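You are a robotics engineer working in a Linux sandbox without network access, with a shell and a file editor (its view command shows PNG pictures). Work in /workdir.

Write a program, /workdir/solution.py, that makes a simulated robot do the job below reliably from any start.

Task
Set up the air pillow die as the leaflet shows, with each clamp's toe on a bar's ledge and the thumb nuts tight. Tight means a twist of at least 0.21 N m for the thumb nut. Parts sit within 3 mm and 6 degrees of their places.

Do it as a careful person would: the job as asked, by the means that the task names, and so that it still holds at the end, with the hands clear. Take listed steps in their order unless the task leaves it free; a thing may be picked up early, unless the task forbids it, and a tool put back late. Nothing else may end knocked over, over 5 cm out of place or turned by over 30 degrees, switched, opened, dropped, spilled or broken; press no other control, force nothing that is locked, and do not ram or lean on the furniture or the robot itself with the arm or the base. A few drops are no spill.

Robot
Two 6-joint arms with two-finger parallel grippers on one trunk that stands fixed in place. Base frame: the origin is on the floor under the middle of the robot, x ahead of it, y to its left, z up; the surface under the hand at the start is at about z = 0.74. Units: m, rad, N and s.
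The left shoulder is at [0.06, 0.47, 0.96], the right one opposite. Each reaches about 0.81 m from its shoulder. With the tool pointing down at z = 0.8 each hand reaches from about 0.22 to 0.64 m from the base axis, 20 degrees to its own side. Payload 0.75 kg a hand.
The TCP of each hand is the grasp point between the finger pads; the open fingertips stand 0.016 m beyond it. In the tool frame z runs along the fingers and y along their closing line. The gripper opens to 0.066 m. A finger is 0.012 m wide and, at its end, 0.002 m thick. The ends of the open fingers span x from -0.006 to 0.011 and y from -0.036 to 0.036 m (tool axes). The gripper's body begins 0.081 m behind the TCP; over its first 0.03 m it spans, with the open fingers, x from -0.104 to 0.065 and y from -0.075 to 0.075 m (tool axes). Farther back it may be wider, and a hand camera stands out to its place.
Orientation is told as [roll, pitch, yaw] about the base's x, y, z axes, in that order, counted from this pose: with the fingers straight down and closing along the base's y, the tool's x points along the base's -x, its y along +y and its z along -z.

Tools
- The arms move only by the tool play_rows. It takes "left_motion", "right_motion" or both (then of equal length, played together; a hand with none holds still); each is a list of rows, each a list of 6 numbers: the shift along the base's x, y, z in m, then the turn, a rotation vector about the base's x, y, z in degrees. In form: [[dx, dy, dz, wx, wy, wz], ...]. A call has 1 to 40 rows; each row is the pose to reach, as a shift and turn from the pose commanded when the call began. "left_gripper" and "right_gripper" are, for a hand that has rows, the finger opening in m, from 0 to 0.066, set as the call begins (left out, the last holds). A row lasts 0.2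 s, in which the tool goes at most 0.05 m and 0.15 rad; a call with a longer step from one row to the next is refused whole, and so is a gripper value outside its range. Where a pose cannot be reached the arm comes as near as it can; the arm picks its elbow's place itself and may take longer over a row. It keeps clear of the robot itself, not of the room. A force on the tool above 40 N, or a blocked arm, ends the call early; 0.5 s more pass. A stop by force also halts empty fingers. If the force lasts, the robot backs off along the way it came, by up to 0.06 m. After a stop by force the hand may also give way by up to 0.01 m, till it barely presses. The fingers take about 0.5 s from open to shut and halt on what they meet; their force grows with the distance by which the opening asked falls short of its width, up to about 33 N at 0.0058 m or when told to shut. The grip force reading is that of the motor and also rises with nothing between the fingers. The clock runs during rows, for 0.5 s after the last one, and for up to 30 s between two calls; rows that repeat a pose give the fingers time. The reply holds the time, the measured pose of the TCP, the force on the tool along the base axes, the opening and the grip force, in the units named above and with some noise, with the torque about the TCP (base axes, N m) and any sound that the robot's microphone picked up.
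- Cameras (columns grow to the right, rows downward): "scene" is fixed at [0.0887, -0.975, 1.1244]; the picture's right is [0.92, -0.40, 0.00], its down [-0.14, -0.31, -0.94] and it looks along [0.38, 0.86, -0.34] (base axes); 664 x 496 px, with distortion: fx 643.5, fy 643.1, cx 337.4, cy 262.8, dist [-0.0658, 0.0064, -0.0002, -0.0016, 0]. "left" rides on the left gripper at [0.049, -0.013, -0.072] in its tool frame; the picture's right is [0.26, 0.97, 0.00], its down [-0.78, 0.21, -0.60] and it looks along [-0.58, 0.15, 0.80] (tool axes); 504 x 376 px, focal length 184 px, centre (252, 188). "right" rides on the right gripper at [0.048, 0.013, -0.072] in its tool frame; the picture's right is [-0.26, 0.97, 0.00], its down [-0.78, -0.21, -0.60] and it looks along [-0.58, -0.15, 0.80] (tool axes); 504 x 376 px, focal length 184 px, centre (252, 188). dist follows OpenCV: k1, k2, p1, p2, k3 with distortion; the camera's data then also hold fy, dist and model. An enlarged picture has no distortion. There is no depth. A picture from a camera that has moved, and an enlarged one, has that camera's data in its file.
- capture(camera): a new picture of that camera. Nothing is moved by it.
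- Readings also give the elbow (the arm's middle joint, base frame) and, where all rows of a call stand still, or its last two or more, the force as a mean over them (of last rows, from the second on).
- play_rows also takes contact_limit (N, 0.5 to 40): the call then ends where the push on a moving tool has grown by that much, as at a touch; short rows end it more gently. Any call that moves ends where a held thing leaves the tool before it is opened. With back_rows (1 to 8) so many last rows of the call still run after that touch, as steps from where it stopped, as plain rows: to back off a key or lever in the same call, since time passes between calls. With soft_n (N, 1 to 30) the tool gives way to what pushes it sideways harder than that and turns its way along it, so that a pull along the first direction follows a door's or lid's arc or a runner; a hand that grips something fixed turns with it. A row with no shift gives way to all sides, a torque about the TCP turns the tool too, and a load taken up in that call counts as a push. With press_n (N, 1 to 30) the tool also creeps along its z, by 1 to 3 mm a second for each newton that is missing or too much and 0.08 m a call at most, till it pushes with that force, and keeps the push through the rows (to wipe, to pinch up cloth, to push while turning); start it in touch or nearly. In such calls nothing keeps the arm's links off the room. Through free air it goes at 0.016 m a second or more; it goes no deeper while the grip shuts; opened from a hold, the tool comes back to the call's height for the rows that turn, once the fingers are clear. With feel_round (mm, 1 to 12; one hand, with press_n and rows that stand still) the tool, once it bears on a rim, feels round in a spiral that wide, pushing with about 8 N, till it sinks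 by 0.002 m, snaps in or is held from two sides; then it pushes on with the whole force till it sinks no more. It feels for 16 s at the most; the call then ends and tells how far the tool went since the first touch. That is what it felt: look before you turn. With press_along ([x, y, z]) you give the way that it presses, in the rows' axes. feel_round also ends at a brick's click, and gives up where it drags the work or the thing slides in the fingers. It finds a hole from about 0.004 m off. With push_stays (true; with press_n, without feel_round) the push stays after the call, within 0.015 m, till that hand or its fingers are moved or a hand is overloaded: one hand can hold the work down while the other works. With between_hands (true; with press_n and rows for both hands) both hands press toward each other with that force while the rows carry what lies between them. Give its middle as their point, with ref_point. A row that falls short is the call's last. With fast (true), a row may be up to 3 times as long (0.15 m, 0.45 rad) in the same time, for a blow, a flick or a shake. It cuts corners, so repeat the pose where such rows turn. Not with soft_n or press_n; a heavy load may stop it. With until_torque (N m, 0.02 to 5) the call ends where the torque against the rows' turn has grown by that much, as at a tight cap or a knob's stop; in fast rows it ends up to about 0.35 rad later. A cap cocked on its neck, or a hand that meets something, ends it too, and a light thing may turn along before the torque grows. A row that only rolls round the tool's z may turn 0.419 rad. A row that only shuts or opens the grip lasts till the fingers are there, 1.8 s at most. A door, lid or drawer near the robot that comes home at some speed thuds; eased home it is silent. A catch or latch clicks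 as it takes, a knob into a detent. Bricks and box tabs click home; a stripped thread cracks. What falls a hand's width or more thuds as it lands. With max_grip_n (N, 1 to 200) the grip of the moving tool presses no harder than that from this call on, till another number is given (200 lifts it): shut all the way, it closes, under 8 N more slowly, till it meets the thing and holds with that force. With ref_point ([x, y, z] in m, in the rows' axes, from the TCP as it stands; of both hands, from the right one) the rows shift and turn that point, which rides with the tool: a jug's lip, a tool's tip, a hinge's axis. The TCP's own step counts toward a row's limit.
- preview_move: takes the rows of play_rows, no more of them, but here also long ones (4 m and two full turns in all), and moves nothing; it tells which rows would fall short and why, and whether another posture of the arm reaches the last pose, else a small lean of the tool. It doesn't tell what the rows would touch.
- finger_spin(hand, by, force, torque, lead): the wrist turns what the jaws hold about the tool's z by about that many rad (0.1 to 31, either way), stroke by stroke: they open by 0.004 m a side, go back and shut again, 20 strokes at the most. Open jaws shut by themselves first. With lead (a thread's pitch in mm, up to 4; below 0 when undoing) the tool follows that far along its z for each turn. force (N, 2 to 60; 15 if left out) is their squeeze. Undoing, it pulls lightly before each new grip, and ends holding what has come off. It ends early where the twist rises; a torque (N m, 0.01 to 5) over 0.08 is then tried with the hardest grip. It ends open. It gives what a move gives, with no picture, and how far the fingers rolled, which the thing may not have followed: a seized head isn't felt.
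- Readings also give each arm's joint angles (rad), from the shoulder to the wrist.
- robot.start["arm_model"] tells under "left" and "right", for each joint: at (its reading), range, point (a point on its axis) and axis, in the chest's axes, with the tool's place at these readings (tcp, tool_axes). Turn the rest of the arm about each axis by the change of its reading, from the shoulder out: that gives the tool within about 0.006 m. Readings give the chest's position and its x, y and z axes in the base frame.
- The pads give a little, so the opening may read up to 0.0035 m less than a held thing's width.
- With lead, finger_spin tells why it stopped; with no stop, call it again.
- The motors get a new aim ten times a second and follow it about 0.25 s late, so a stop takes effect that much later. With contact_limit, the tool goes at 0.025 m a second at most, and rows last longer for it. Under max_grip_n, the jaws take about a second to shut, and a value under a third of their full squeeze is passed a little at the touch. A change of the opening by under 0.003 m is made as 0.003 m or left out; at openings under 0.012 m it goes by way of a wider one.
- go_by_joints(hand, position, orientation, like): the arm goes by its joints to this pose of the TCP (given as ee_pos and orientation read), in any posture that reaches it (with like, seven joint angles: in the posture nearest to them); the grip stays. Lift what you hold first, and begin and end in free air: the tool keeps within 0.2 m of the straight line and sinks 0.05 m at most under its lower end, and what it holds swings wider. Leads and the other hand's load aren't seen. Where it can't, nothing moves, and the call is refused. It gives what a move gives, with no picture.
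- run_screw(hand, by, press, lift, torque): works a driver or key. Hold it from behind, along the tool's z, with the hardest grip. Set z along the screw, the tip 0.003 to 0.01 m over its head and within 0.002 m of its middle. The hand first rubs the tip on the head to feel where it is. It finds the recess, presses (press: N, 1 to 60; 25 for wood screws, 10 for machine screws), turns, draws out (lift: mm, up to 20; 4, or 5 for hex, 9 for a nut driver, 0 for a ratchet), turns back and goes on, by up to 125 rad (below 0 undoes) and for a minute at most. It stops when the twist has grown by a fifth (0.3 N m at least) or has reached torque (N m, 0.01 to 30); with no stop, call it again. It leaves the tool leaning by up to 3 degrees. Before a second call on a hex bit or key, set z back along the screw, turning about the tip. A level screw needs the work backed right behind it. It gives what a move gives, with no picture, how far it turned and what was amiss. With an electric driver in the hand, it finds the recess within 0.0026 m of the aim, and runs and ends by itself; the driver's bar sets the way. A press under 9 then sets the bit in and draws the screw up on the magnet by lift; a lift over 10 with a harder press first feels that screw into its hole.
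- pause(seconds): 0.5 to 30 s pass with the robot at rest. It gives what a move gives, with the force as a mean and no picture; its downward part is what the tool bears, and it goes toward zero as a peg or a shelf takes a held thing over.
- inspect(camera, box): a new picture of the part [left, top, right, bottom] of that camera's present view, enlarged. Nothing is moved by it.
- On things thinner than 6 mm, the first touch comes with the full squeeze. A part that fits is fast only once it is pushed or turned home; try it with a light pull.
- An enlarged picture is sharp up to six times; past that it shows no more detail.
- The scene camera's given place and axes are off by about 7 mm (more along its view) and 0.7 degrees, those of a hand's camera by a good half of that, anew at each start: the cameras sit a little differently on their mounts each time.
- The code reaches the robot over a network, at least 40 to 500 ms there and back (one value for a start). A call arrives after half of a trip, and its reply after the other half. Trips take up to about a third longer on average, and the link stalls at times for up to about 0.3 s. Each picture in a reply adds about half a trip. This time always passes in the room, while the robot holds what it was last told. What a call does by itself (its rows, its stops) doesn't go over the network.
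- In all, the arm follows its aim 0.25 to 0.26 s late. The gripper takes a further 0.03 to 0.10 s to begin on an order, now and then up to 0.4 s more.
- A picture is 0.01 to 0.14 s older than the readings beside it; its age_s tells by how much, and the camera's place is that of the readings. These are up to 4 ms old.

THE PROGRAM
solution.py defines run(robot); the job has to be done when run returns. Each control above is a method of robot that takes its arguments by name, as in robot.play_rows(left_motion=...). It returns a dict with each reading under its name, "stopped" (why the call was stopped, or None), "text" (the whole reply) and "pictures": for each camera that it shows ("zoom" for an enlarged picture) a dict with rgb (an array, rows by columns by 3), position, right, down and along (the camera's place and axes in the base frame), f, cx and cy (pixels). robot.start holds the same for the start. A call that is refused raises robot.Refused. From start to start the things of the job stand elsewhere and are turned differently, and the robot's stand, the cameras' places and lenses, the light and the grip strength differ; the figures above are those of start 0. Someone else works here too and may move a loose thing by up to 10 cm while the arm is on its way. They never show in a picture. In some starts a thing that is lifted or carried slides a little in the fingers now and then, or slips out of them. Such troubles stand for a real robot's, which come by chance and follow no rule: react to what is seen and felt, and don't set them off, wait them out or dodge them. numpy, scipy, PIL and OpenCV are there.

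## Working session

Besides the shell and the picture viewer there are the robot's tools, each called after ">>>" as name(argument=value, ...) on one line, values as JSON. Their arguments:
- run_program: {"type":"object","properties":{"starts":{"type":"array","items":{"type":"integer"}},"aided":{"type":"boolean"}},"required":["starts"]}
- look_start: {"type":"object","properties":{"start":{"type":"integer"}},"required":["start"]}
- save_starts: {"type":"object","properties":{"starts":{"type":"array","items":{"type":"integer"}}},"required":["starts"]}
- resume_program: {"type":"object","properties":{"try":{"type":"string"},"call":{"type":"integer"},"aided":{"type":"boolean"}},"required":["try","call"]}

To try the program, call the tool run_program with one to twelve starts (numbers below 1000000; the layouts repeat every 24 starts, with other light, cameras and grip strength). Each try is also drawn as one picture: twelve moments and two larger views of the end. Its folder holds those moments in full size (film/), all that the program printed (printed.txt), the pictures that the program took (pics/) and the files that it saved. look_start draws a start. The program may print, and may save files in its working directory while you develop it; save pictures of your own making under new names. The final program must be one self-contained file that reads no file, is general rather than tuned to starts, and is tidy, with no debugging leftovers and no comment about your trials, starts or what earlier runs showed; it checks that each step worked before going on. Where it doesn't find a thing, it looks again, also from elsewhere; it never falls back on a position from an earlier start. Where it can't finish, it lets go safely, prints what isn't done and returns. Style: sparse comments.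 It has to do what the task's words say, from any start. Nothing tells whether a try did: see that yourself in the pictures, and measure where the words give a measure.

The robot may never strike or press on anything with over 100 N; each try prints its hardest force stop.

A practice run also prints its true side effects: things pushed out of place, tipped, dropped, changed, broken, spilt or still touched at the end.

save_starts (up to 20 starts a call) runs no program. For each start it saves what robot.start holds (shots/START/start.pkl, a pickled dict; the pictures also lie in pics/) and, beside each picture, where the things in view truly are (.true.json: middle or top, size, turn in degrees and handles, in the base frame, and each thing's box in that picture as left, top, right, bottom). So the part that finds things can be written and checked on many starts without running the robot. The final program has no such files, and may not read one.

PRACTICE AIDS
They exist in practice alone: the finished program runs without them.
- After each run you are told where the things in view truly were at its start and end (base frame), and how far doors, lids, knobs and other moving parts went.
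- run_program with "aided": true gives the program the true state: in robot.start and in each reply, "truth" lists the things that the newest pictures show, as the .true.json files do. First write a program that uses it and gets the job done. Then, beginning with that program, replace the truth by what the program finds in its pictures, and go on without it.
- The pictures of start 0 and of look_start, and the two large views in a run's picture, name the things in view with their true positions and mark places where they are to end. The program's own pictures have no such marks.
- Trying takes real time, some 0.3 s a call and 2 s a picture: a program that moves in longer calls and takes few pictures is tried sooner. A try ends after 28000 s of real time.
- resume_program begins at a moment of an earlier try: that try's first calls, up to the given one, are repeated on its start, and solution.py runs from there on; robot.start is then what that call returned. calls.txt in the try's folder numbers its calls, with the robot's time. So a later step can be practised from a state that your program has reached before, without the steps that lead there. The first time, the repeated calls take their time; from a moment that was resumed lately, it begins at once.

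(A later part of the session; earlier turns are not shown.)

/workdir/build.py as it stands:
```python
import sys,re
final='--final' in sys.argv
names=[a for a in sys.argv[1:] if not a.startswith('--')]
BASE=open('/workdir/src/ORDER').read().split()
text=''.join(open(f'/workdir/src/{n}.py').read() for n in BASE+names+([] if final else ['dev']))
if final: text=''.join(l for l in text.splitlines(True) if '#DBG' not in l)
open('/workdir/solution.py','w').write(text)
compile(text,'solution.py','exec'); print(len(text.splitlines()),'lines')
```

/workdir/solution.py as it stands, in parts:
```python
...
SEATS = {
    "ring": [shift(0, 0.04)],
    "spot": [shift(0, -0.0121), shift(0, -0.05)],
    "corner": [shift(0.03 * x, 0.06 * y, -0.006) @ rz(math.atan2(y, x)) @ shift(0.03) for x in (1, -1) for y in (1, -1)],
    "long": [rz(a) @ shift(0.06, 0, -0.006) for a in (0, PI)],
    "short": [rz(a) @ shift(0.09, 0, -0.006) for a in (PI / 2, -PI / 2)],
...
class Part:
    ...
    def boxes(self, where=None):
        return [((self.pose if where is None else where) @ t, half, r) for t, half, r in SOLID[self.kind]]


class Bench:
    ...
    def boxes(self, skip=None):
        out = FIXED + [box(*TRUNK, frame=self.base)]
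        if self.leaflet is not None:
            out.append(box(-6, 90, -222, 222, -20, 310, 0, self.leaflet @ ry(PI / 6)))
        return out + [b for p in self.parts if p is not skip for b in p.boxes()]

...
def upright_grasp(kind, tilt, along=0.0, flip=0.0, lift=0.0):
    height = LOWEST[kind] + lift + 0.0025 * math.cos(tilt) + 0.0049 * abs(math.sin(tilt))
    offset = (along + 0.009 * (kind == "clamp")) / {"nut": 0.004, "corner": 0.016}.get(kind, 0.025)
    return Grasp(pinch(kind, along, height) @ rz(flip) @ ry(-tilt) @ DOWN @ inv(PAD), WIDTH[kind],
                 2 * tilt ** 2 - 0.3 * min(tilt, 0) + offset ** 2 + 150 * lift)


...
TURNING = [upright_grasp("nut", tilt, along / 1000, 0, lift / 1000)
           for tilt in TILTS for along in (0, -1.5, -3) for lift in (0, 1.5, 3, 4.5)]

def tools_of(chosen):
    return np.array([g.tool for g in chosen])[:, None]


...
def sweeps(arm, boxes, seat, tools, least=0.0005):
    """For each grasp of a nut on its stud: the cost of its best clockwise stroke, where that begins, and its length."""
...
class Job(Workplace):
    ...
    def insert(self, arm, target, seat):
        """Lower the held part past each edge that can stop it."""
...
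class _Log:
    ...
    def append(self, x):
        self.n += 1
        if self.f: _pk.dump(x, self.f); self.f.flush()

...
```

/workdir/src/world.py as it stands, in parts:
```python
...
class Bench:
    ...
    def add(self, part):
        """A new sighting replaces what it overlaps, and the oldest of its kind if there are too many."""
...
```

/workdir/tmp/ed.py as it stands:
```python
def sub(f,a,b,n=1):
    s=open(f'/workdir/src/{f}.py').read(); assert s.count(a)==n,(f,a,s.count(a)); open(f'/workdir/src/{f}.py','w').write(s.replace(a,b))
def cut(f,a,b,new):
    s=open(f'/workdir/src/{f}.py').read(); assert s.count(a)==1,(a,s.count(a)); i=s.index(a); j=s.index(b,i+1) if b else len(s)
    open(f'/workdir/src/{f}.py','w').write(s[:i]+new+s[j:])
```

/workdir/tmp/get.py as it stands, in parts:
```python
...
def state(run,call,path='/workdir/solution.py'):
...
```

```bash
cd /workdir/tmp && python - <<'EOF'
from ed import *
sub('plan','''    offset = (along + 0.009 * (kind == "clamp")) / {"nut": 0.004, "corner": 0.016}.get(kind, 0.025)
''','''    best = {"clamp": -0.009, "nut": 0.004 * math.sin(tilt)}.get(kind, 0)
    offset = (along - best) / {"nut": 0.004, "corner": 0.016}.get(kind, 0.025)
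''')
sub('plan','for along in (0, -1.5, -3) for lift','for along in (0, 1.5, -1.5, 3, -3) for lift')
EOF
cd /workdir && python build.py job --final && python - <<'EOF'
import sys,time,math
sys.path.insert(0,'/workdir/tmp')
from get import *
m,w=state('038_start161',1332)
nut=[p for p in w.bench.parts if p.kind=='nut' and p.seat is not None][0]
for seat in m.SEATS['nut']:
  for low in (0,1):
    t=time.time(); boxes=w.bench.boxes(nut)
    own=np.array([g.cost for g in m.TURNING])*(1+low)
    c,arm,tool,begin,span=min(((cost+extra,arm,g.tool,begin,span) for arm in w.arms for g,extra,cost,begin,span in zip(m.TURNING,own,*m.sweeps(arm,boxes,seat,m.tools_of(m.TURNING),-0.001))),key=lambda x:x[0])
    print(low,arm.hand,round(c,2),round(math.degrees(math.asin(tool[0,2]))),(tool@m.PAD)[:3,3]*1000,round(math.degrees(span)),round(time.time()-t,1))
EOF
python -m pyflakes solution.py 2>&1 | head; grep -n "dbg\|keep(\|DBG\|print(" solution.py
```

```text
2268 lines
0 right 8.63 49 [ 0.    0.   13.34] 30 1.4
1 right 11.12 49 [ 1.5   0.   13.34] 26 1.2
0 left 2.68 31 [1.5  0.   8.17] 92 2.4
1 left 3.09 25 [1.5  0.   7.84] 86 2.9
0 right 1.68 0 [0.  0.  7.5] 324 4.9
1 right 1.73 0 [0. 0. 6.] 324 4.8
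0 right 1.7 0 [0.  0.  7.5] 324 4.0
1 right 1.89 0 [0. 0. 6.] 326 4.0
python3.13: No module named pyflakes
369:        self.keep(keep)
371:    def keep(self, mask):
2268:    print("Not done: " + ", ".join(undone) + "." if undone else "The die is set up and its nuts are tight.")
```

```bash
cd /workdir && sed -n 1,480p solution.py | cut -c1-220
```

```text
"""Sets up the air pillow die. Lengths are in metres; the world frame is the middle of the plate's top."""
import collections
import contextlib
import functools
import itertools
import math

import cv2
import numpy as np
from scipy.spatial.transform import Rotation

PI = math.pi
DOWN = np.diag([-1.0, 1.0, -1.0, 1.0])


def norm(v):
    return np.linalg.norm(v, axis=-1)


def shift(x=0.0, y=0.0, z=0.0):
    t = np.tile(np.eye(4), np.broadcast(x, y, z).shape + (1, 1))
    t[..., 0, 3], t[..., 1, 3], t[..., 2, 3] = x, y, z
    return t


def swivel(i, j, a):
    t = np.tile(np.eye(4), np.shape(a) + (1, 1))
    t[..., i, i] = t[..., j, j] = np.cos(a)
    t[..., j, i], t[..., i, j] = np.sin(a), -np.sin(a)
    return t


def rx(a):
    return swivel(1, 2, a)


def ry(a):
    return swivel(2, 0, a)


def rz(a):
    return swivel(0, 1, a)


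def pose(axes, place):
    t = shift(*place)
    t[:3, :3] = Rotation.from_matrix(axes).as_matrix()
    return t


def inv(t):
    return np.linalg.inv(t)


def apply(t, pts):
    pts = np.asarray(pts, float)
    if t.ndim == 2:
        return pts @ t[:3, :3].T + t[:3, 3]
    return pts @ t[..., :3, :3].swapaxes(-1, -2) + (t[..., None, :3, 3] if pts.ndim > 1 else t[..., :3, 3])


def spin(v):
    t = np.eye(4)
    t[:3, :3] = Rotation.from_rotvec(v).as_matrix()
    return t


def rotvec(t):
    return Rotation.from_matrix(t[..., :3, :3].reshape(-1, 3, 3)).as_rotvec().reshape(t.shape[:-2] + (3,))


def nudge(t, step, pivot=np.zeros(3)):
    """Shift and turn a pose along its own axes, about a point of its own."""
    return t @ shift(*(step[:3] + pivot)) @ spin(step[3:]) @ shift(*-pivot)


def apart(t, ref, pivot=np.zeros(3)):
    d = inv(ref) @ t
    return np.concatenate([(d[..., :3, :3] @ pivot[..., None])[..., 0] + d[..., :3, 3] - pivot, rotvec(d)], -1)


def heading(t):
    return np.arctan2(t[..., 1, 0], t[..., 0, 0])


def wrap(a):
    return (a + PI) % (2 * PI) - PI


class Chain:
    """Closed-form kinematics of one arm, with the joints of both arms counted the same way round."""

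    def __init__(self, model, chest):
        pts = np.array(model["point"])
        side = np.sign(model["axis"][0][2])
        self.sign = np.array([side, 1, 1, side, 1, side])
        self.shoulder = pts[1] + chest
        self.upper, self.fore, self.hand = norm(pts[3] - pts[1]), norm(pts[5] - pts[3]), norm(model["tcp"] - pts[5])
        arm = pts[3] - pts[1]
        self.bend = math.atan2(norm(arm[:2]), arm[2]) - model["at"][1]
        self.limits = np.sort(np.delete(np.array(model["range"]), 2, 0) * self.sign[:, None]).T

    def links(self, q):
        q = np.moveaxis(q, -1, 0)
        waist = shift(*self.shoulder) @ rz(q[0])
        elbow = waist @ ry(q[1] + self.bend) @ shift(z=self.upper) @ ry(q[2] - self.bend)
        wrist = elbow @ shift(z=self.fore) @ rz(q[3])
        return waist, elbow, wrist, wrist @ ry(q[4]) @ rz(q[5]) @ shift(z=self.hand)

    def fk(self, q):
        return self.links(q)[3]

    def ik(self, t, elbow=0.0):
        x, y, z = np.moveaxis(t[..., :3, 3] - self.hand * t[..., :3, 2] - self.shoulder, -1, 0)
        c = (x * x + y * y + z * z - self.upper ** 2 - self.fore ** 2) / (2 * self.upper * self.fore)
        e = np.arccos(np.clip(c, -1, math.cos(elbow)))
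        a = np.arctan2(np.hypot(x, y), z) - np.arctan2(self.fore * np.sin(e), self.upper + self.fore * np.cos(e))
        m = ry(-a - e) @ rz(-np.arctan2(y, x)) @ t
        return np.stack([np.arctan2(y, x), a - self.bend, e + self.bend, np.arctan2(m[..., 1, 2], m[..., 0, 2]),
                         np.arccos(np.clip(m[..., 2, 2], -1, 1)), np.arctan2(m[..., 2, 1], -m[..., 2, 0])], -1)

    def torques(self, q, load=0.0):
        """What gravity puts on each joint, from rough masses of the links."""
        waist, elbow, wrist, tool = (t[..., :3, :] for t in self.links(q))
        load = np.asarray(load)[..., None]
        hand = tool[..., 2] * (0.07 + load * self.hand)
        fore = hand + (1.3 + load) * (wrist[..., 3] - elbow[..., 3])
        upper = fore + (2.2 + load) * (elbow[..., 3] - waist[..., 3])
        pairs = ((waist[..., 2], upper), (waist[..., 1], upper), (elbow[..., 1], fore), (wrist[..., 2], hand),
                 (wrist[..., 1], hand), (tool[..., 2], hand))
        return np.stack([9.8 * (a[..., 1] * m[..., 0] - a[..., 0] * m[..., 1]) for a, m in pairs], -1)


def read_pose(reply, hand):
    a, b, c = reply[hand + "_orientation"]
    return shift(*reply[hand + "_ee_pos"]) @ rz(c) @ ry(b) @ rx(a) @ DOWN


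class Mesh:
    """Flat faces with their edges; a smooth edge shows only where it is an outline."""

    def __init__(self, verts, faces, sharp):
        self.verts, self.faces, self.sharp = np.asarray(verts, float), faces, sharp
        self.tris = np.array([(f[0], f[i], f[i + 1]) for f in faces for i in range(1, len(f) - 1)])
        v = self.verts
        normals = np.array([np.cross(v[list(f)], np.roll(v[list(f)], -1, 0)).sum(0) for f in faces])
        self.normals = normals / (np.linalg.norm(normals, axis=1, keepdims=True) + 1e-18)
        self.anchors = v[[f[0] for f in faces]]
        sides = {}
        for k, f in enumerate(faces):
            for a, b in zip(f, f[1:] + f[:1]):
                sides.setdefault((min(a, b), max(a, b)), []).append(k)
        self.edges = np.array(list(sides))
        self.sides = np.array([(s[0], s[-1]) for s in sides.values()])
        self.weight = np.array([sharp.get(e, 0.0) for e in sides])
        self.centre = (v.min(0) + v.max(0)) / 2
        self.radius = np.linalg.norm(v - self.centre, axis=1).max()

    def moved(self, t):
        return Mesh(apply(t, self.verts), self.faces, self.sharp)


def join(meshes):
    verts, faces, sharp, n = [], [], {}, 0
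    for m in meshes:
        verts.append(m.verts)
        faces += [tuple(i + n for i in f) for f in m.faces]
        sharp.update({(a + n, b + n): w for (a, b), w in m.sharp.items()})
        n += len(m.verts)
    return Mesh(np.vstack(verts), faces, sharp)


def sweep(profile, path, loop, solid=True):
    """Sweep (offset, height, crease weight) along (x, y, heading of the offset), anticlockwise."""
    n, m = len(profile), len(path)
    verts = [(x + r * math.cos(a), y + r * math.sin(a), z) for x, y, a in path for r, z, _ in profile]
    faces, sharp = [], {}
    for j in range(m if loop else m - 1):
        a, b = j * n, (j + 1) % m * n
        for i in range(n):
            k = (i + 1) % n
            if solid or k:
                faces.append((a + i, b + i, b + k, a + k))
            sharp[min(a, b) + i, max(a, b) + i] = profile[i][2]
    if not loop:
        faces += [tuple(range(n)), tuple((m - 1) * n + (n - i) % n for i in range(n))]
        for a in (0, (m - 1) * n):
            for i in range(n):
                sharp[a + min(i, (i + 1) % n), a + max(i, (i + 1) % n)] = 1.0
    return Mesh(np.array(verts) / 1000, faces, sharp)


def lathe(profile, x=0.0, y=0.0, n=32, solid=True):
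    grow = 1 + PI ** 2 / (3 * n * n)
    return sweep([(r * grow, z, w) for r, z, w in profile],
                 [(x, y, 2 * PI * i / n) for i in range(n)], True, solid)


def block(x0, x1, y0, y1, z0, z1):
    return sweep([(x0, z0, 1), (x1, z0, 1), (x1, z1, 1), (x0, z1, 1)], [(0, y0, 0), (0, y1, 0)], False)


RIB = [(12, 5.7, 0.4), (12, 23.8, 0.3), (8, 32, 1), (4, 32, 1), (0, 23.8, 0.3), (0, 0, 1), (18, 0, 1), (18, 5.7, 1)]


def bar_mesh(length):
    return sweep([(r - 6, z, w) for r, z, w in RIB], [(0, -length / 2, 0), (0, length / 2, 0)], False)


def tube_mesh(foot_bore, bore, outer, top, n):
    return lathe([(foot_bore, 10, 0), (foot_bore, 0, 0.5), (outer, 0, 1), (outer, 17.2, 0), (top, 26, 1),
                  (bore, 26, 1), (bore, 13, 0)], n=n)


def clamp_mesh():
    body = sweep([(-34, 0, 1), (14, 0, 1), (14, 9.9, 1), (-21.7, 9.9, 0), (-34, 4, 1)],
                 [(0, -11.9, 0), (0, 11.9, 0)], False)
    return join([body, lathe([(5, 9.95, -1), (4.7, 9.95, 1.5)], n=20, solid=False),
                 lathe([(4.7, -0.05, 1.5), (5, -0.05, -1)], n=20, solid=False)])


def peg_mesh(radius, height, x, y, n=16):
    return lathe([(radius, 0, 1), (radius, height - 1.1, 0), (radius - 1.1, height, 0), (0.01, height, -1)],
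                 x, y, n, False)


def fittings_mesh():
    pieces = [peg_mesh(11.92, 7, 0, 39.95, 28), peg_mesh(3.92, 9, 0, -12.1), peg_mesh(3.92, 9, 0, -50)]
    for k, s in enumerate((102, 132, 102, 132)):
        fences = [block(s + 4.1, s + 15.9, y, y + 2.8, 0, 3.8) for y in (12.7, -15.5)]
        pieces.append(join([peg_mesh(3.9, 15.9, s, 0), *fences]).moved(rz(k * PI / 2)))
    return join(pieces)


def plate_mesh():
    ring = [(sx * 30, sy * 60.1, (k + i / 8) * PI / 2)
            for k, (sx, sy) in enumerate(((1, 1), (-1, 1), (-1, -1), (1, -1))) for i in range(9)]
    groove = sweep([(54, 0, -1), (43.4, 0, 0), (42.65, -1.2, 1), (42.65, -6, -1), (23.15, -6, -1),
                    (23.15, -1.2, 1), (22.4, 0, 0), (12, 0, -1)], ring, True, False)
    slab = block(-125, 125, -155, 155, -16, 0)
    slab = Mesh(slab.verts, slab.faces, {e: 1.0 if slab.verts[list(e), 2].min() == 0 else 0.3 for e in slab.sharp})
    mesh = join([slab, groove, fittings_mesh()])
    mesh.tris = mesh.tris[len(slab.tris):]
    return mesh


# Each part stands on its frame's origin; x points to the ledge of an electrode and the heel of a clamp.
MESH = {
    "ring": tube_mesh(12.65, 14.9, 20, 18, 32),
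    "spot": tube_mesh(4.65, 4.95, 10, 8.05, 24),
    "corner": sweep([(r + 24, z, w) for r, z, w in RIB],
                    [(-30, 0, a) for a in np.radians(np.linspace(-45, 45, 13))], False),
    "long": bar_mesh(118.4),
    "short": bar_mesh(58.4),
    "clamp": clamp_mesh(),
    "nut": lathe([(4.33, 0.8, 1), (5.15, 0, 0.7), (9, 0, 0.7), (9, 3, 0.4), (13.4, 3, 1), (13.8, 3.7, -1),
                  (13.8, 13.3, -1), (13.45, 14, 1), (4.33, 14, 1.5)]),
    "plate": plate_mesh(),
    "fittings": fittings_mesh(),
    "slab": block(-125, 125, -155, 155, -16, 0),
    "leaflet": block(0, 3, -213.5, 213.5, 0, 302).moved(ry(PI / 6)),
}

# Cross-sections of a finger in the tool frame, from the tip back: z, x from, x to, y from, y to.
FINGER = np.array([(15.7, -1.6, 8.25, 0, 1.7), (-22, -15, 15.85, 3.65, 18.4), (-33, -19, 19, 4.7, 22.5),
                   (-39, -21.5, 25.5, 5.3, 24), (-46, -24.5, 28.5, 6, 25), (-53, -26, 27, 6.7, 25.5),
                   (-58, -26, 22.5, 7, 26), (-80, -22, 22, 7, 27)]) / 1000


def finger_corners(opening, side):
    return np.array([[(x, side * (y + opening / 2), z) for x, y in ((a, c), (a, d), (b, d), (b, c))]
                     for z, a, b, c, d in FINGER])


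def fingers_mesh(opening):
    faces = [(i, (i + 1) % 4, (i + 1) % 4 + 4, i + 4) for i in range(4)] + [(3, 2, 1, 0), (4, 5, 6, 7)]
    cut = {(4, 5): -1, (5, 6): -1, (6, 7): -1, (4, 7): -1}
    return join([Mesh(finger_corners(opening, s)[:2].reshape(-1, 3), [f[::s] for f in faces], cut) for s in (1, -1)])


class Picture:
    """An image with its lens; `told` is the camera pose that came with it."""

    def __init__(self, shot):
        rgb = np.ascontiguousarray(shot["rgb"])
        self.f, self.c = shot["f"], np.array([shot["cx"], shot["cy"]]) - 0.5
        if "dist" in shot:
            k = np.array([[self.f, 0, self.c[0]], [0, shot["fy"], self.c[1]], [0, 0, 1]])
            rgb = cv2.undistort(rgb, k, np.array(shot["dist"]), None, k * [[1, 1, 1], [1, self.f / k[1, 1], 1], [1, 1, 1]])
        self.rgb = rgb
        self.size = np.array(rgb.shape[1::-1])
        self.told = pose(np.array([shot["right"], shot["down"], shot["along"]]).T, shot["position"])
        self.tone = cv2.GaussianBlur(rgb.astype(np.float32), (0, 0), 0.6)
        self.hidden = np.zeros(rgb.shape[:2], np.uint8)

    def project(self, pts):
        return pts[..., :2] / np.maximum(pts[..., 2:], 1e-4) * self.f + self.c

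    def rays(self, uv):
        uv = (np.asarray(uv, float) - self.c) / self.f
        return np.concatenate([uv, np.ones(uv.shape[:-1] + (1,))], -1)

    def hide_fingers(self, tool, opening):
        for side in (1, -1):
            corners = apply(tool, finger_corners(opening, side))
            corners[..., 2] = np.maximum(corners[..., 2], 0.004)
            uv = np.round(self.project(corners)).astype(np.int32)
            for a, b in zip(uv, uv[1:]):
                cv2.fillConvexPoly(self.hidden, cv2.convexHull(np.vstack([a, b])), 1)
        grow = int(2 + self.f / 200)
        self.hidden = cv2.dilate(self.hidden, np.ones((2 * grow + 1,) * 2))

    def shows(self, uv, margin=2):
        ok = ((uv >= margin) & (uv <= self.size - 1 - margin)).all(-1)
        ij = np.clip(np.round(uv), 0, self.size - 1).astype(int)
        return ok & (self.hidden[ij[..., 1], ij[..., 0]] == 0)


def sample(image, uv):
    flat = uv.reshape(-1, 2).astype(np.float32)
    pad = np.zeros((-len(flat) % 512, 2), np.float32)
    out = cv2.remap(image, np.vstack([flat, pad]).reshape(-1, 512, 2), None, cv2.INTER_LINEAR,
                    borderMode=cv2.BORDER_REPLICATE)
    return out.reshape((-1,) + image.shape[2:])[:len(flat)].reshape(uv.shape[:-1] + image.shape[2:])


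def covered(pts, mesh, t, slack=0.0004):
    """Which camera-frame points lie behind the mesh at pose t."""
    out = np.zeros(len(pts), bool)
    centre = apply(t, mesh.centre)
    dist = np.linalg.norm(pts, axis=1)
    near = np.linalg.norm(np.cross(pts, centre), axis=1) < mesh.radius * dist
    if near.any():
        a, b, c = apply(t, mesh.verts)[mesh.tris].transpose(1, 0, 2)
        rows = np.stack([np.cross(b, c), np.cross(c, a), np.cross(a, b)])
        det = (a * rows[0]).sum(1)
        front = det < -1e-13
        lam = (rows[:, front] / det[front, None]).astype(np.float32) @ pts[near].T.astype(np.float32)
        out[near] = ((lam.min(0) > -1e-5) & (lam.sum(0) > 1 + slack / dist[near])).any(0)
    return out


class Outline:
    """Points along the visible edges of a mesh, in its own frame; poses are in the camera's frame."""

    def __init__(self, pic, mesh, t, others=(), gap=6.0, clip=True):
        eye = inv(t)[:3, 3]
        front = (((eye - mesh.anchors) * mesh.normals).sum(1) > 0)[mesh.sides]
        weight = np.where(front[:, 0] != front[:, 1], np.maximum(mesh.weight, 0.8) * (mesh.weight >= 0),
                          np.maximum(mesh.weight, 0) * front[:, 0])
        ids = np.flatnonzero(weight)
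        ends = apply(t, mesh.verts[mesh.edges[ids]])
        ends[..., 2] = np.maximum(ends[..., 2], 0.03)
        uv = pic.project(ends)
        marks = np.r_[0, np.cumsum(np.minimum(np.linalg.norm(uv[:, 1] - uv[:, 0], axis=1), 1500))]
        at = np.arange(gap / 2, marks[-1], gap)
        k = np.searchsorted(marks, at) - 1
        self.edge, self.frac = ids[k], ((at - marks[k]) / (marks[k + 1] - marks[k]))[:, None]
        a, b = mesh.verts[mesh.edges[self.edge]].transpose(1, 0, 2)
        self.pts = a + (b - a) * self.frac
        self.along = (b - a) / np.linalg.norm(b - a, axis=1, keepdims=True)
        self.weight = weight[self.edge]
        cam = apply(t, self.pts)
        keep = cam[:, 2] > 0.02
        if clip:
            keep &= pic.shows(pic.project(cam))
        for other, where in [(mesh, t), *others]:
            keep[keep] = ~covered(cam[keep], other, where)
        self.keep(keep)

    def keep(self, mask):
        for name in ("edge", "frac", "pts", "along", "weight"):
            setattr(self, name, getattr(self, name)[mask])

    def image(self, pic, t):
        uv = pic.project(apply(t, self.pts))
        d = pic.project(apply(t, self.pts + 1e-4 * self.along)) - uv
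        d /= np.linalg.norm(d, axis=1, keepdims=True) + 1e-12
        return uv, np.stack([-d[:, 1], d[:, 0]], 1)


def edge_peaks(pic, uv, normal, reach, count=4):
    """Offsets and strengths (0 to 1) of the clearest image edges along each normal."""
    steps = np.arange(-math.ceil(reach) - 2, math.ceil(reach) + 3, dtype=float)
    line = uv[:, None] + steps[:, None] * normal[:, None]
    side = np.stack([normal[:, 1], -normal[:, 0]], 1)[:, None] * 1.5
    strip = [sample(pic.tone, line + k * side) for k in (-1, 0, 1)]
    mean = sum(strip) / 3
    slope = np.linalg.norm(mean[:, 2:] - mean[:, :-2], axis=2) / 2
    skew = np.linalg.norm(strip[2] - strip[0], axis=2)[:, 2:-2] / 3
    left, mid, right = slope[:, :-2], slope[:, 1:-1], slope[:, 2:]
    power = np.maximum(mid - 1.5 * skew, 0) ** 2
    power = power / (power + (2.0 + 0.028 * mean[:, 2:-2].mean(2)) ** 2) * ((mid >= left) & (mid > right)) * pic.shows(line[:, 2:-2], 0)
    offset = steps[2:-2] + 0.5 * (left - right) / np.minimum(left - 2 * mid + right, -1e-6)
    best = np.argsort(-power, axis=1)[:, :count]
    return np.take_along_axis(offset, best, 1).clip(-99, 99), np.take_along_axis(power, best, 1)


def assign(miss, offset, power, sigma):
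    """Soft choice among each point's candidate edges: residual, weight and support."""
    r = miss[:, None] - offset
    like = power * np.exp(-0.5 * (r / sigma) ** 2)
    total = like.sum(1)
    return (like * r).sum(1) / (total + 1e-9), total / (total + 0.15), like.max(1)


class Fit:
    def __init__(self, t, score=0.0, count=0, info=None):
        self.t, self.score, self.count, self.info = t, score, count, info


def fit_edges(pics, mesh, t, spread, others=(), reach=(8, 4, 2), prior=None, pivot=None, gap=6.0):
    """Refine a pose in the camera's frame on pictures taken from one place."""
    pivot = mesh.centre if pivot is None else pivot
    prior = t if prior is None else prior
    stiff = inv(spread) if np.ndim(spread) == 2 else np.diag(np.asarray(spread, float) ** -2)
    result = Fit(t)
    for r in reach:
        sets = []
        for pic in pics:
            o = Outline(pic, mesh, t, others, gap)
            if len(o.pts):
                uv, normal = o.image(pic, t)
                sets.append((pic, o, uv, normal, *edge_peaks(pic, uv, normal, r)))
        count = sum(len(s[1].pts) for s in sets)
        if count < 8:
            return Fit(t)
        for sigma in np.maximum(np.array([0.5, 0.5, 0.4, 0.3, 0.25]) * r, 0.7):
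            info, grad, support = np.zeros((6, 6)), np.zeros(6), 0.0
            for pic, o, uv, normal, offset, power in sets:
                cam = apply(t, o.pts)
                res, w, like = assign(((pic.project(cam) - uv) * normal).sum(1), offset, power, sigma)
                z = cam[:, 2:]
                g = np.c_[normal, -(normal * cam[:, :2]).sum(1, keepdims=True) / z] * pic.f / z @ t[:3, :3]
                jac = np.c_[g, np.cross(o.pts - pivot, g)]
                w = w * o.weight / (2.5 * sigma ** 2)
                info += jac.T @ (jac * w[:, None])
                grad += jac.T @ (w * res)
                support += (like * o.weight).sum()
            t = nudge(t, -np.linalg.solve(info + stiff, grad + stiff @ apart(t, prior, pivot)), pivot)
        result = Fit(t, support / sum(s[1].weight.sum() for s in sets), count, info)
    return result


def slide_search(pic, mesh, t, reach, others=(), count=3, gap=5.0):
    """Best sideways shifts, by up to `reach` pixels, of the outline over the picture's edges."""
    o = Outline(pic, mesh, t, others, gap, clip=False)
    uv, normal = o.image(pic, t)
    keep = ((uv > -reach) & (uv < pic.size + reach)).all(1)
    if keep.sum() < 8:
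        return []
    pick = np.flatnonzero(keep)[::keep.sum() // 250 + 1]
    uv, normal, weight = np.round(uv[pick] / 2).astype(int), normal[pick], o.weight[pick]
    n = int(reach / 2) + 1
    maps, seen = (np.pad(a, [(0, 0)] * (a.ndim - 2) + [(2 * n + 1,) * 2] * 2) for a in edge_maps(pic))
    bins = np.round(np.arctan2(normal[:, 1], normal[:, 0]) / PI * len(maps)).astype(int) % len(maps)
    total, room = np.zeros((2, 2 * n + 1, 2 * n + 1), np.float32)
    for (u, v), b, w in zip(uv + n + 1, bins, weight):
        total += w * maps[b, v:v + 2 * n + 1, u:u + 2 * n + 1]
        room += w * seen[v:v + 2 * n + 1, u:u + 2 * n + 1]
    score = total / (room + 0.15 * weight.sum())
    peaks = np.argwhere(score >= cv2.dilate(score, np.ones((5, 5))))
    peaks = peaks[np.argsort(-score[tuple(peaks.T)])[:count]]
    centre = apply(t, o.pts[pick]).mean(0)
    out = []
    for v, u in peaks:
        ray = pic.rays(pic.project(centre) + 2 * np.array([u - n, v - n]))
        out.append((float(score[v, u]), shift(*(ray * centre[2] - centre)) @ t))
    return out


def edge_maps(pic, bins=12):
    """Half-size maps of edge strength for each direction, and of what the picture shows."""
    if not hasattr(pic, "maps"):
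        gx, gy = (cv2.Sobel(np.sqrt(pic.tone + 6) * 16, cv2.CV_32F, *d, scale=0.125) for d in ((1, 0), (0, 1)))
        xx, yy, xy = (cv2.GaussianBlur((a * b).sum(2), (0, 0), 0.8) for a, b in ((gx, gx), (gy, gy), (gx, gy)))
        power = np.hypot(xx - yy, 2 * xy)
        heading = np.arctan2(2 * xy, xx - yy)
        seen = (pic.hidden == 0).astype(np.float32)
        power = seen * power / (power + 15 + 0.5 * cv2.GaussianBlur(power, (0, 0), 2.5))
```

```bash
cd /workdir && cat > tmp/lint.py <<'EOF'
import ast,re,builtins,collections,symtable
src=open('/workdir/solution.py').read(); T=ast.parse(src)
loads=collections.Counter(); attrs=collections.Counter(); stores=collections.defaultdict(list)
for n in ast.walk(T):
    if isinstance(n,ast.Name) and isinstance(n.ctx,ast.Load): loads[n.id]+=1
    if isinstance(n,ast.Attribute):
        if isinstance(n.ctx,ast.Load): attrs[n.attr]+=1
        else: stores[n.attr].append(n.lineno)
top=set()
for n in T.body:
    names=[]
    if isinstance(n,(ast.FunctionDef,ast.ClassDef)): names=[n.name]
    elif isinstance(n,ast.Assign): names=[x.id for t in n.targets for x in ast.walk(t) if isinstance(x,ast.Name)]
    elif isinstance(n,(ast.Import,ast.ImportFrom)): names=[a.asname or a.name for a in n.names]
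    for k in names:
        if k in top: print('redefined',k)
        top.add(k)
        if not loads[k] and k!='run': print('unused top',k,n.lineno)
    if isinstance(n,ast.ClassDef):
        for m in n.body:
            if isinstance(m,ast.FunctionDef) and not m.name.startswith('__') and not attrs[m.name]: print('unused method',n.name,m.name)
for k,v in stores.items():
    if not attrs[k]: print('attr never read',k,v)
for f in ast.walk(T):
    if isinstance(f,ast.FunctionDef):
        L={x.id for x in ast.walk(f) if isinstance(x,ast.Name) and isinstance(x.ctx,ast.Load)}|{x.target.id for x in ast.walk(f) if isinstance(x,ast.AugAssign) and isinstance(x.target,ast.Name)}
        S={x.id for x in ast.walk(f) if isinstance(x,ast.Name) and isinstance(x.ctx,ast.Store)}|{a.arg for a in f.args.args}
        for k in S-L-{'_','self'}: print('unused local',f.name,k,f.lineno)
def walk(t):
    for s in t.get_symbols():
        if s.is_global() and s.is_referenced() and s.get_name() not in top and not hasattr(builtins,s.get_name()): print('undefined',t.get_name(),s.get_name())
    for c in t.get_children(): walk(c)
walk(symtable.symtable(src,'s','exec'))
print('long lines',[(i+1,len(l)) for i,l in enumerate(src.splitlines()) if len(l)>132])
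print('comments',sum(l.strip().startswith('#') for l in src.splitlines()))
EOF
python tmp/lint.py; sed -n 480,560p solution.py | head -60; cat src/world.py | grep -v '#DBG'
```

```text
unused top wrap 86
attr never read rgb [290]
unused local calibrate slant 1314
undefined top r
undefined top z
undefined top w
undefined top a
undefined top k
undefined top d
undefined top x
undefined top y
undefined top t
undefined top kind
undefined top turn
undefined top b
undefined top tilt
undefined top along
undefined top lift
undefined top self
long lines [(393, 136), (1147, 134), (1209, 137), (1513, 135)]
comments 12
        power = seen * power / (power + 15 + 0.5 * cv2.GaussianBlur(power, (0, 0), 2.5))
        maps = [cv2.dilate(power * np.exp(4 * (np.cos(heading - 2 * PI * b / bins) - 1)), np.ones((2, 2)))
                for b in range(bins)]
        pic.maps = np.array([m[::2, ::2] for m in maps]), seen[::2, ::2]
    return pic.maps

HEAVY = 11.6
MOST_BIAS = np.array([10, 18, 18, 10, 14, 12]) / 1000


def nominal_eye(side):
    axes = [[0.2565 * side, -0.7755, -0.577], [0.9665, 0.2057 * side, 0.1535 * side], [0, -0.597, 0.802]]
    return pose(axes, (0.0485, -0.0127 * side, -0.072))


def between(a, b, f):
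    t = a @ spin(f * rotvec(inv(a) @ b))
    t[:3, 3] = a[:3, 3] + f * (b[:3, 3] - a[:3, 3])
    return t


def strides(a, b, reach, turn):
    """How many steps of at most `reach` and `turn` lie between poses."""
    d = apart(b, a)
    return np.maximum(norm(d[..., :3]) / reach, norm(d[..., 3:]) / turn)


class Upset(Exception):
    """A move was cut short, or a load has left the fingers."""


class Posture:
    """An arm's true kinematics, learnt from its camera's sights of the plate."""

    # Doubt in the base's pose, the joints' zeros, their flex and the camera's mount.
    DOUBT = np.r_[0.03, 0.03, 0.005, 0.005, 0.005, 0.02, 0.025, 0.008, 0.008, 0.07, 0.04, 0.07, 0.0005,
                  [0.001] * 3, [0.007] * 3]
    NOISE = np.diag(np.r_[[0.00025] * 3, [0.0012] * 3] ** 2)
    ELBOW = 0.17

    def __init__(self, chain, base):
        self.chain, self.side = chain, np.sign(chain.shoulder[1])
        self.base0, self.eye0 = base, nominal_eye(self.side)
        self.tool = inv(self.eye0)
        self.load = 0.0
        self.forget()

    def forget(self):
        self.sights, self.cover = [], np.diag(self.DOUBT ** 2)
        self.adopt(np.zeros(len(self.DOUBT)))

    def adopt(self, p):
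        self.params = p
        self.base, self.eye = nudge(self.base0, p[:6]), nudge(self.eye0, p[13:])
        self.zero, self.flex = p[6:12], p[12]
        self.shoulder = apply(self.base, self.chain.shoulder)

    def camera(self, q, load=None):
        sag = self.flex * self.chain.torques(q, self.load if load is None else load)
        return self.base @ self.chain.fk(q + self.zero + sag) @ self.eye


TABLE = -0.016
POINT = np.zeros((1, 4))
COUNT = {"ring": 1, "spot": 2, "corner": 4, "long": 2, "short": 2, "clamp": 4, "nut": 4}
WIDTH = {"ring": 0.04, "spot": 0.02, "corner": 0.012, "long": 0.012, "short": 0.012, "clamp": 0.024, "nut": 0.027}
MASS = {"ring": 0.13, "spot": 0.05, "corner": 0.15, "long": 0.38, "short": 0.19, "clamp": 0.07, "nut": 0.05}
BRASS = ("ring", "spot", "corner", "long", "short")
BARS = ("long", "short")
ROUND = ("ring", "spot", "nut")
STUDS = [rz(k * PI / 2) @ shift(d) for k, d in enumerate((0.102, 0.132, 0.102, 0.132))]
SEATS = {
    "ring": [shift(0, 0.04)],
    "spot": [shift(0, -0.0121), shift(0, -0.05)],
    "corner": [shift(0.03 * x, 0.06 * y, -0.006) @ rz(math.atan2(y, x)) @ shift(0.03) for x in (1, -1) for y in (1, -1)],
    "long": [rz(a) @ shift(0.06, 0, -0.006) for a in (0, PI)],
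    "short": [rz(a) @ shift(0.09, 0, -0.006) for a in (PI / 2, -PI / 2)],
    "clamp": STUDS,
    "nut": [t @ shift(z=0.01) for t in STUDS],
}
SLIDES = {"corner": shift(-0.03) @ rz(np.r_[-3:0, 1:4] * 0.115) @ shift(0.03),
          **{kind: shift(y=np.r_[-2:0, 1:3] * 0.004) for kind in BARS}}
# The ways in which a part can lie, upright first, and about how many fresh grips it takes to stand it up.
LYING = {
    **{kind: [(ry(PI / 2), 1), (rx(PI), 2)] for kind in ROUND},
    "corner": [(ry(-PI / 2), 1), (ry(1.89), 1.3), (rx(PI), 2)],
    "long": [(rx(PI / 2), 1), (rx(-PI / 2), 1), (ry(-PI / 2), 2), (ry(1.89), 2.5)],
    "short": [(rx(PI / 2), 1), (rx(-PI / 2), 1), (ry(-PI / 2), 1), (ry(1.89), 1.3)],
    "clamp": [(ry(PI / 2), 1), (rx(PI / 2), 1.7), (rx(-PI / 2), 1.7), (rx(PI), 2)],
}


def grounded(kind, turns):
    """Turned poses of a part, resting on the origin."""
    x, y, _ = np.moveaxis(apply(turns, MESH[kind].centre), -1, 0)
    return shift(-x, -y, -(turns[..., 2, :3] @ MESH[kind].verts.T + turns[..., 2, 3:]).min(-1)) @ turns


RESTS = {kind: grounded(kind, np.array([np.eye(4)] + [turn for turn, _ in LYING[kind]])) for kind in COUNT}


def box(x0, x1, y0, y1, z0, z1, round_=0.0, frame=np.eye(4)):
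    low, high = np.array([x0, y0, z0]) / 1000, np.array([x1, y1, z1]) / 1000
    return frame @ shift(*(low + high) / 2), (high - low) / 2, round_ / 1000


def post(r, z0, z1, frame=np.eye(4)):
    return box(-r, r, -r, r, z0, z1, r, frame)


def rib(half, frame=np.eye(4)):
    return [box(-6, 6, -half, half, 0, 24.5, 0, frame), box(-2.5, 2.5, -half, half, 0, 32, 0, frame),
            box(0, 12, -half, half, 0, 5.7, 0, frame)]


SOLID = {
    "ring": [post(20, 0, 26)],
    "spot": [post(10, 0, 26)],
    "corner": [b for a in np.radians([-30, 0, 30]) for b in rib(9, shift(-0.03) @ rz(a) @ shift(0.0297))],
    "long": rib(59.2),
    "short": rib(29.2),
    "clamp": [box(-26, 14, -12, 12, 0, 10), box(-34, 0, -12, 12, 0, 6)],
    "nut": [post(14, 0, 14)],
}
FIXED = [box(-220, 900, -900, 900, -100, -16), box(-125, 125, -155, 155, -50, 0), post(12, -9, 7, SEATS["ring"][0]),
         *(post(4, -9, 9, t) for t in SEATS["spot"]), *(post(4, -9, 16, t) for t in STUDS),
         *(box(4, 16, y, y + 2.8, -9, 3.8, 0, t) for t in STUDS for y in (12.7, -15.5))]
TRUNK = (-300, 178, -620, 620, 0, 834)


def in_groove(place):
    return np.abs(norm(np.maximum(np.abs(place[..., :2]) - [0.03, 0.06], 0)) - 0.033) < 0.0115


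def finger_points(opening):
    depth = np.array([15.7, 13, 10, 7, 4, 0, -5, -10, -16, -22, -28, -34, -40, -46, -53, -60]) / 1000
    x0, x1, y0, y1 = (np.interp(-depth, -FINGER[:, 0], FINGER[:, k]) for k in range(1, 5))
    return np.vstack([np.c_[x0 + (x1 - x0) * u, s * (opening / 2 + y0 + (y1 - y0) * v), depth, (0.0157 - depth) * 0.05]
                      for s in (1, -1) for u in (0, 0.33, 0.67, 1) for v in (0, 1)])


def body_points(side):
    """Points on the gripper's body, each with the room that it should be given."""
    rail = [(x, y, z, 4) for x in (-24, 0, 24) for y in np.linspace(-76, 76, 14) for z in (-66, -99)]
    cube = [(x, y - 13 * side, z, 3) for x, z in ((45, -63), (56, -64), (63, -69), (70, -75), (72, -90))
            for y in (-13, -4, 4, 13)]
    depth_camera = [(x, y, z, 5) for x, z in ((-100, -92), (-111, -114), (-85, -98), (-70, -105), (-55, -112),
                                              (-62, -138), (-87, -126)) for y in (-23, -8, 8, 23)]
    wrist = [(0, 0, z, 42) for z in range(-120, -241, -30)]
    return np.array(rail + cube + depth_camera + wrist) / 1000


def part_points(part):
    mesh = part.mesh
    a, b = mesh.verts[mesh.edges].swapaxes(0, 1)
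    pts = np.vstack([a + (b - a) * f for f in np.linspace(0, 1, int(norm(b - a).max() / 0.008) + 2)])
    pts = pts[np.unique(np.round(pts / 0.005), axis=0, return_index=True)[1]]
    return np.c_[pts, np.zeros(len(pts))]


def clearance(boxes, poses, cloud, cap=0.02):
    """For each pose, the least room between the cloud's points and the boxes."""
    if poses.size * len(cloud) > 4e6:
        halves = np.array_split(poses.reshape(-1, 4, 4), 2)
        return np.concatenate([clearance(boxes, half, cloud, cap) for half in halves]).reshape(poses.shape[:-2])
    pts = apply(poses.reshape(-1, 4, 4), cloud[:, :3]).reshape(-1, 3).astype(np.float32)
    pad = np.tile(cloud[:, 3], len(pts) // len(cloud))
    room = np.full(len(pts), cap)
    low = np.flatnonzero(pts[:, 2] - pad < 0.035 + cap)
    for frame, half, radius in boxes:
        reach = np.abs(frame[:3, :3]) @ half + cap
        near = low if frame[2, 3] + reach[2] < 0.035 + cap else np.arange(len(pts))
        for k in (1, 0, 2):
            near = near[np.abs(pts[near, k] - frame[k, 3]) < reach[k] + pad[near]]
        if len(near):
            d = np.abs((pts[near] - frame[:3, 3]) @ frame[:3, :3]) - half + [radius, radius, 0]
            flat = norm(np.maximum(d[:, :2], 0)) + np.minimum(d[:, :2].max(1), 0) - radius
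            gap = np.hypot(np.maximum(flat, 0), np.maximum(d[:, 2], 0)) + np.minimum(np.maximum(flat, d[:, 2]), 0)
            room[near] = np.minimum(room[near], gap - pad[near])
    return room.reshape(poses.shape[:-2] + (len(cloud),)).min(-1)


class Part:
    """`flat`: it lies on a level. `doubted`: it may have been knocked from its seat. `rivals`: ways it may lie."""

    def __init__(self, kind, where, flat=True):
        self.kind, self.mesh, self.pose, self.flat = kind, MESH[kind], where, flat
        self.seat, self.doubted, self.rivals, self.failures = None, False, [], 0
        self.low, self.felt, self.tight = False, 0.0, False

    @property
    def fallen(self):
        return self.pose[2, 2] < 0.95

    @property
    def top(self):
        return apply(self.pose, self.mesh.verts)[:, 2].max()

    @property
    def centre(self):
        return apply(self.pose, self.mesh.centre)

    def boxes(self, where=None):
        return [((self.pose if where is None else where) @ t, half, r) for t, half, r in SOLID[self.kind]]


class Bench:
    """What is known to stand where."""

    def __init__(self, base):
        self.base, self.parts, self.leaflet = base, [], None
        self.leads, self.ghosts, self.mislaid, self.last_seen, self.sought = [], [], set(), np.zeros(3), True

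    def boxes(self, skip=None):
        out = FIXED + [box(*TRUNK, frame=self.base)]
        if self.leaflet is not None:
            out.append(box(-6, 90, -222, 222, -20, 310, 0, self.leaflet @ ry(PI / 6)))
        return out + [b for p in self.parts if p is not skip for b in p.boxes()]

    def add(self, part):
        """A new sighting replaces what it overlaps, and the oldest of its kind if there are too many."""
        loose = self.loose()
        clash = [p for p in loose if clearance(p.boxes(), part.pose, part_points(part)) < -0.003]
        same = [p for p in self.parts if p.kind == part.kind and p not in clash]
        if len(same) >= COUNT[part.kind]:
            clash += sorted((p for p in same if p in loose), key=lambda p: norm(p.centre - part.centre))[:1]
        self.parts = [p for p in self.parts if p not in clash] + [part]
        self.mislaid &= set(self.missing())

    def lose(self, part, real=True):
        self.parts, self.sought = [p for p in self.parts if p is not part], False
        self.mislaid.add(part.kind)
        if real:
            self.last_seen = part.centre
        else:
            self.ghosts.append(part.centre)

    def presume(self, part, side, up):
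        """Take an upright part this near an open seat to be in it, till a look tells otherwise."""
        for seat in SEATS[part.kind]:
            off = apart(part.pose, seat)
            if not self.seated(seat) and not part.fallen and norm(off[:2]) < side and off[2] < up:
                part.seat, part.doubted = seat, True
        return part.seat is not None

    def loose(self):
        return [p for p in self.parts if p.seat is None]

    def blockers(self, kind, seat):
        return [p for p in self.loose() if p.kind == kind and clearance(p.boxes(), seat @ shift(z=0.003), part_points(p)) < 0]

    def missing(self):
        return [k for k in COUNT if sum(p.kind == k for p in self.parts) < COUNT[k]]

    def doubt(self, place, radius):
        for part in self.parts:
            part.doubted |= part.seat is not None and clearance(part.boxes(), shift(*place[:2], 0.005), POINT, 0.1) < radius

    def ceiling(self, place):
        """The height above which the air near a place is free."""
        return 0.018 + max([0.026] + [p.top for p in self.parts if norm((p.centre - place)[:2]) < 0.2])

    def seated(self, seat):
        return next((p for p in self.parts if p.seat is seat), None)

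    def level(self, place):
        return np.where((np.abs(place[..., 0]) < 0.125) & (np.abs(place[..., 1]) < 0.155), 0.0, TABLE)

    def sunk(self, part):
        """By how much a part's pose would put it through what it lies on."""
        pts = apply(part.pose, part.mesh.verts)
        return max((self.level(pts) - 0.006 * in_groove(pts) - pts[:, 2]).max() - 0.001, 0)

    def on_table(self, place, margin=0.0):
        x, y = place[..., 0], place[..., 1]
        return (x > margin - 0.22) & (x < 0.36 - margin) & (np.abs(y) < 0.69 - margin)
```

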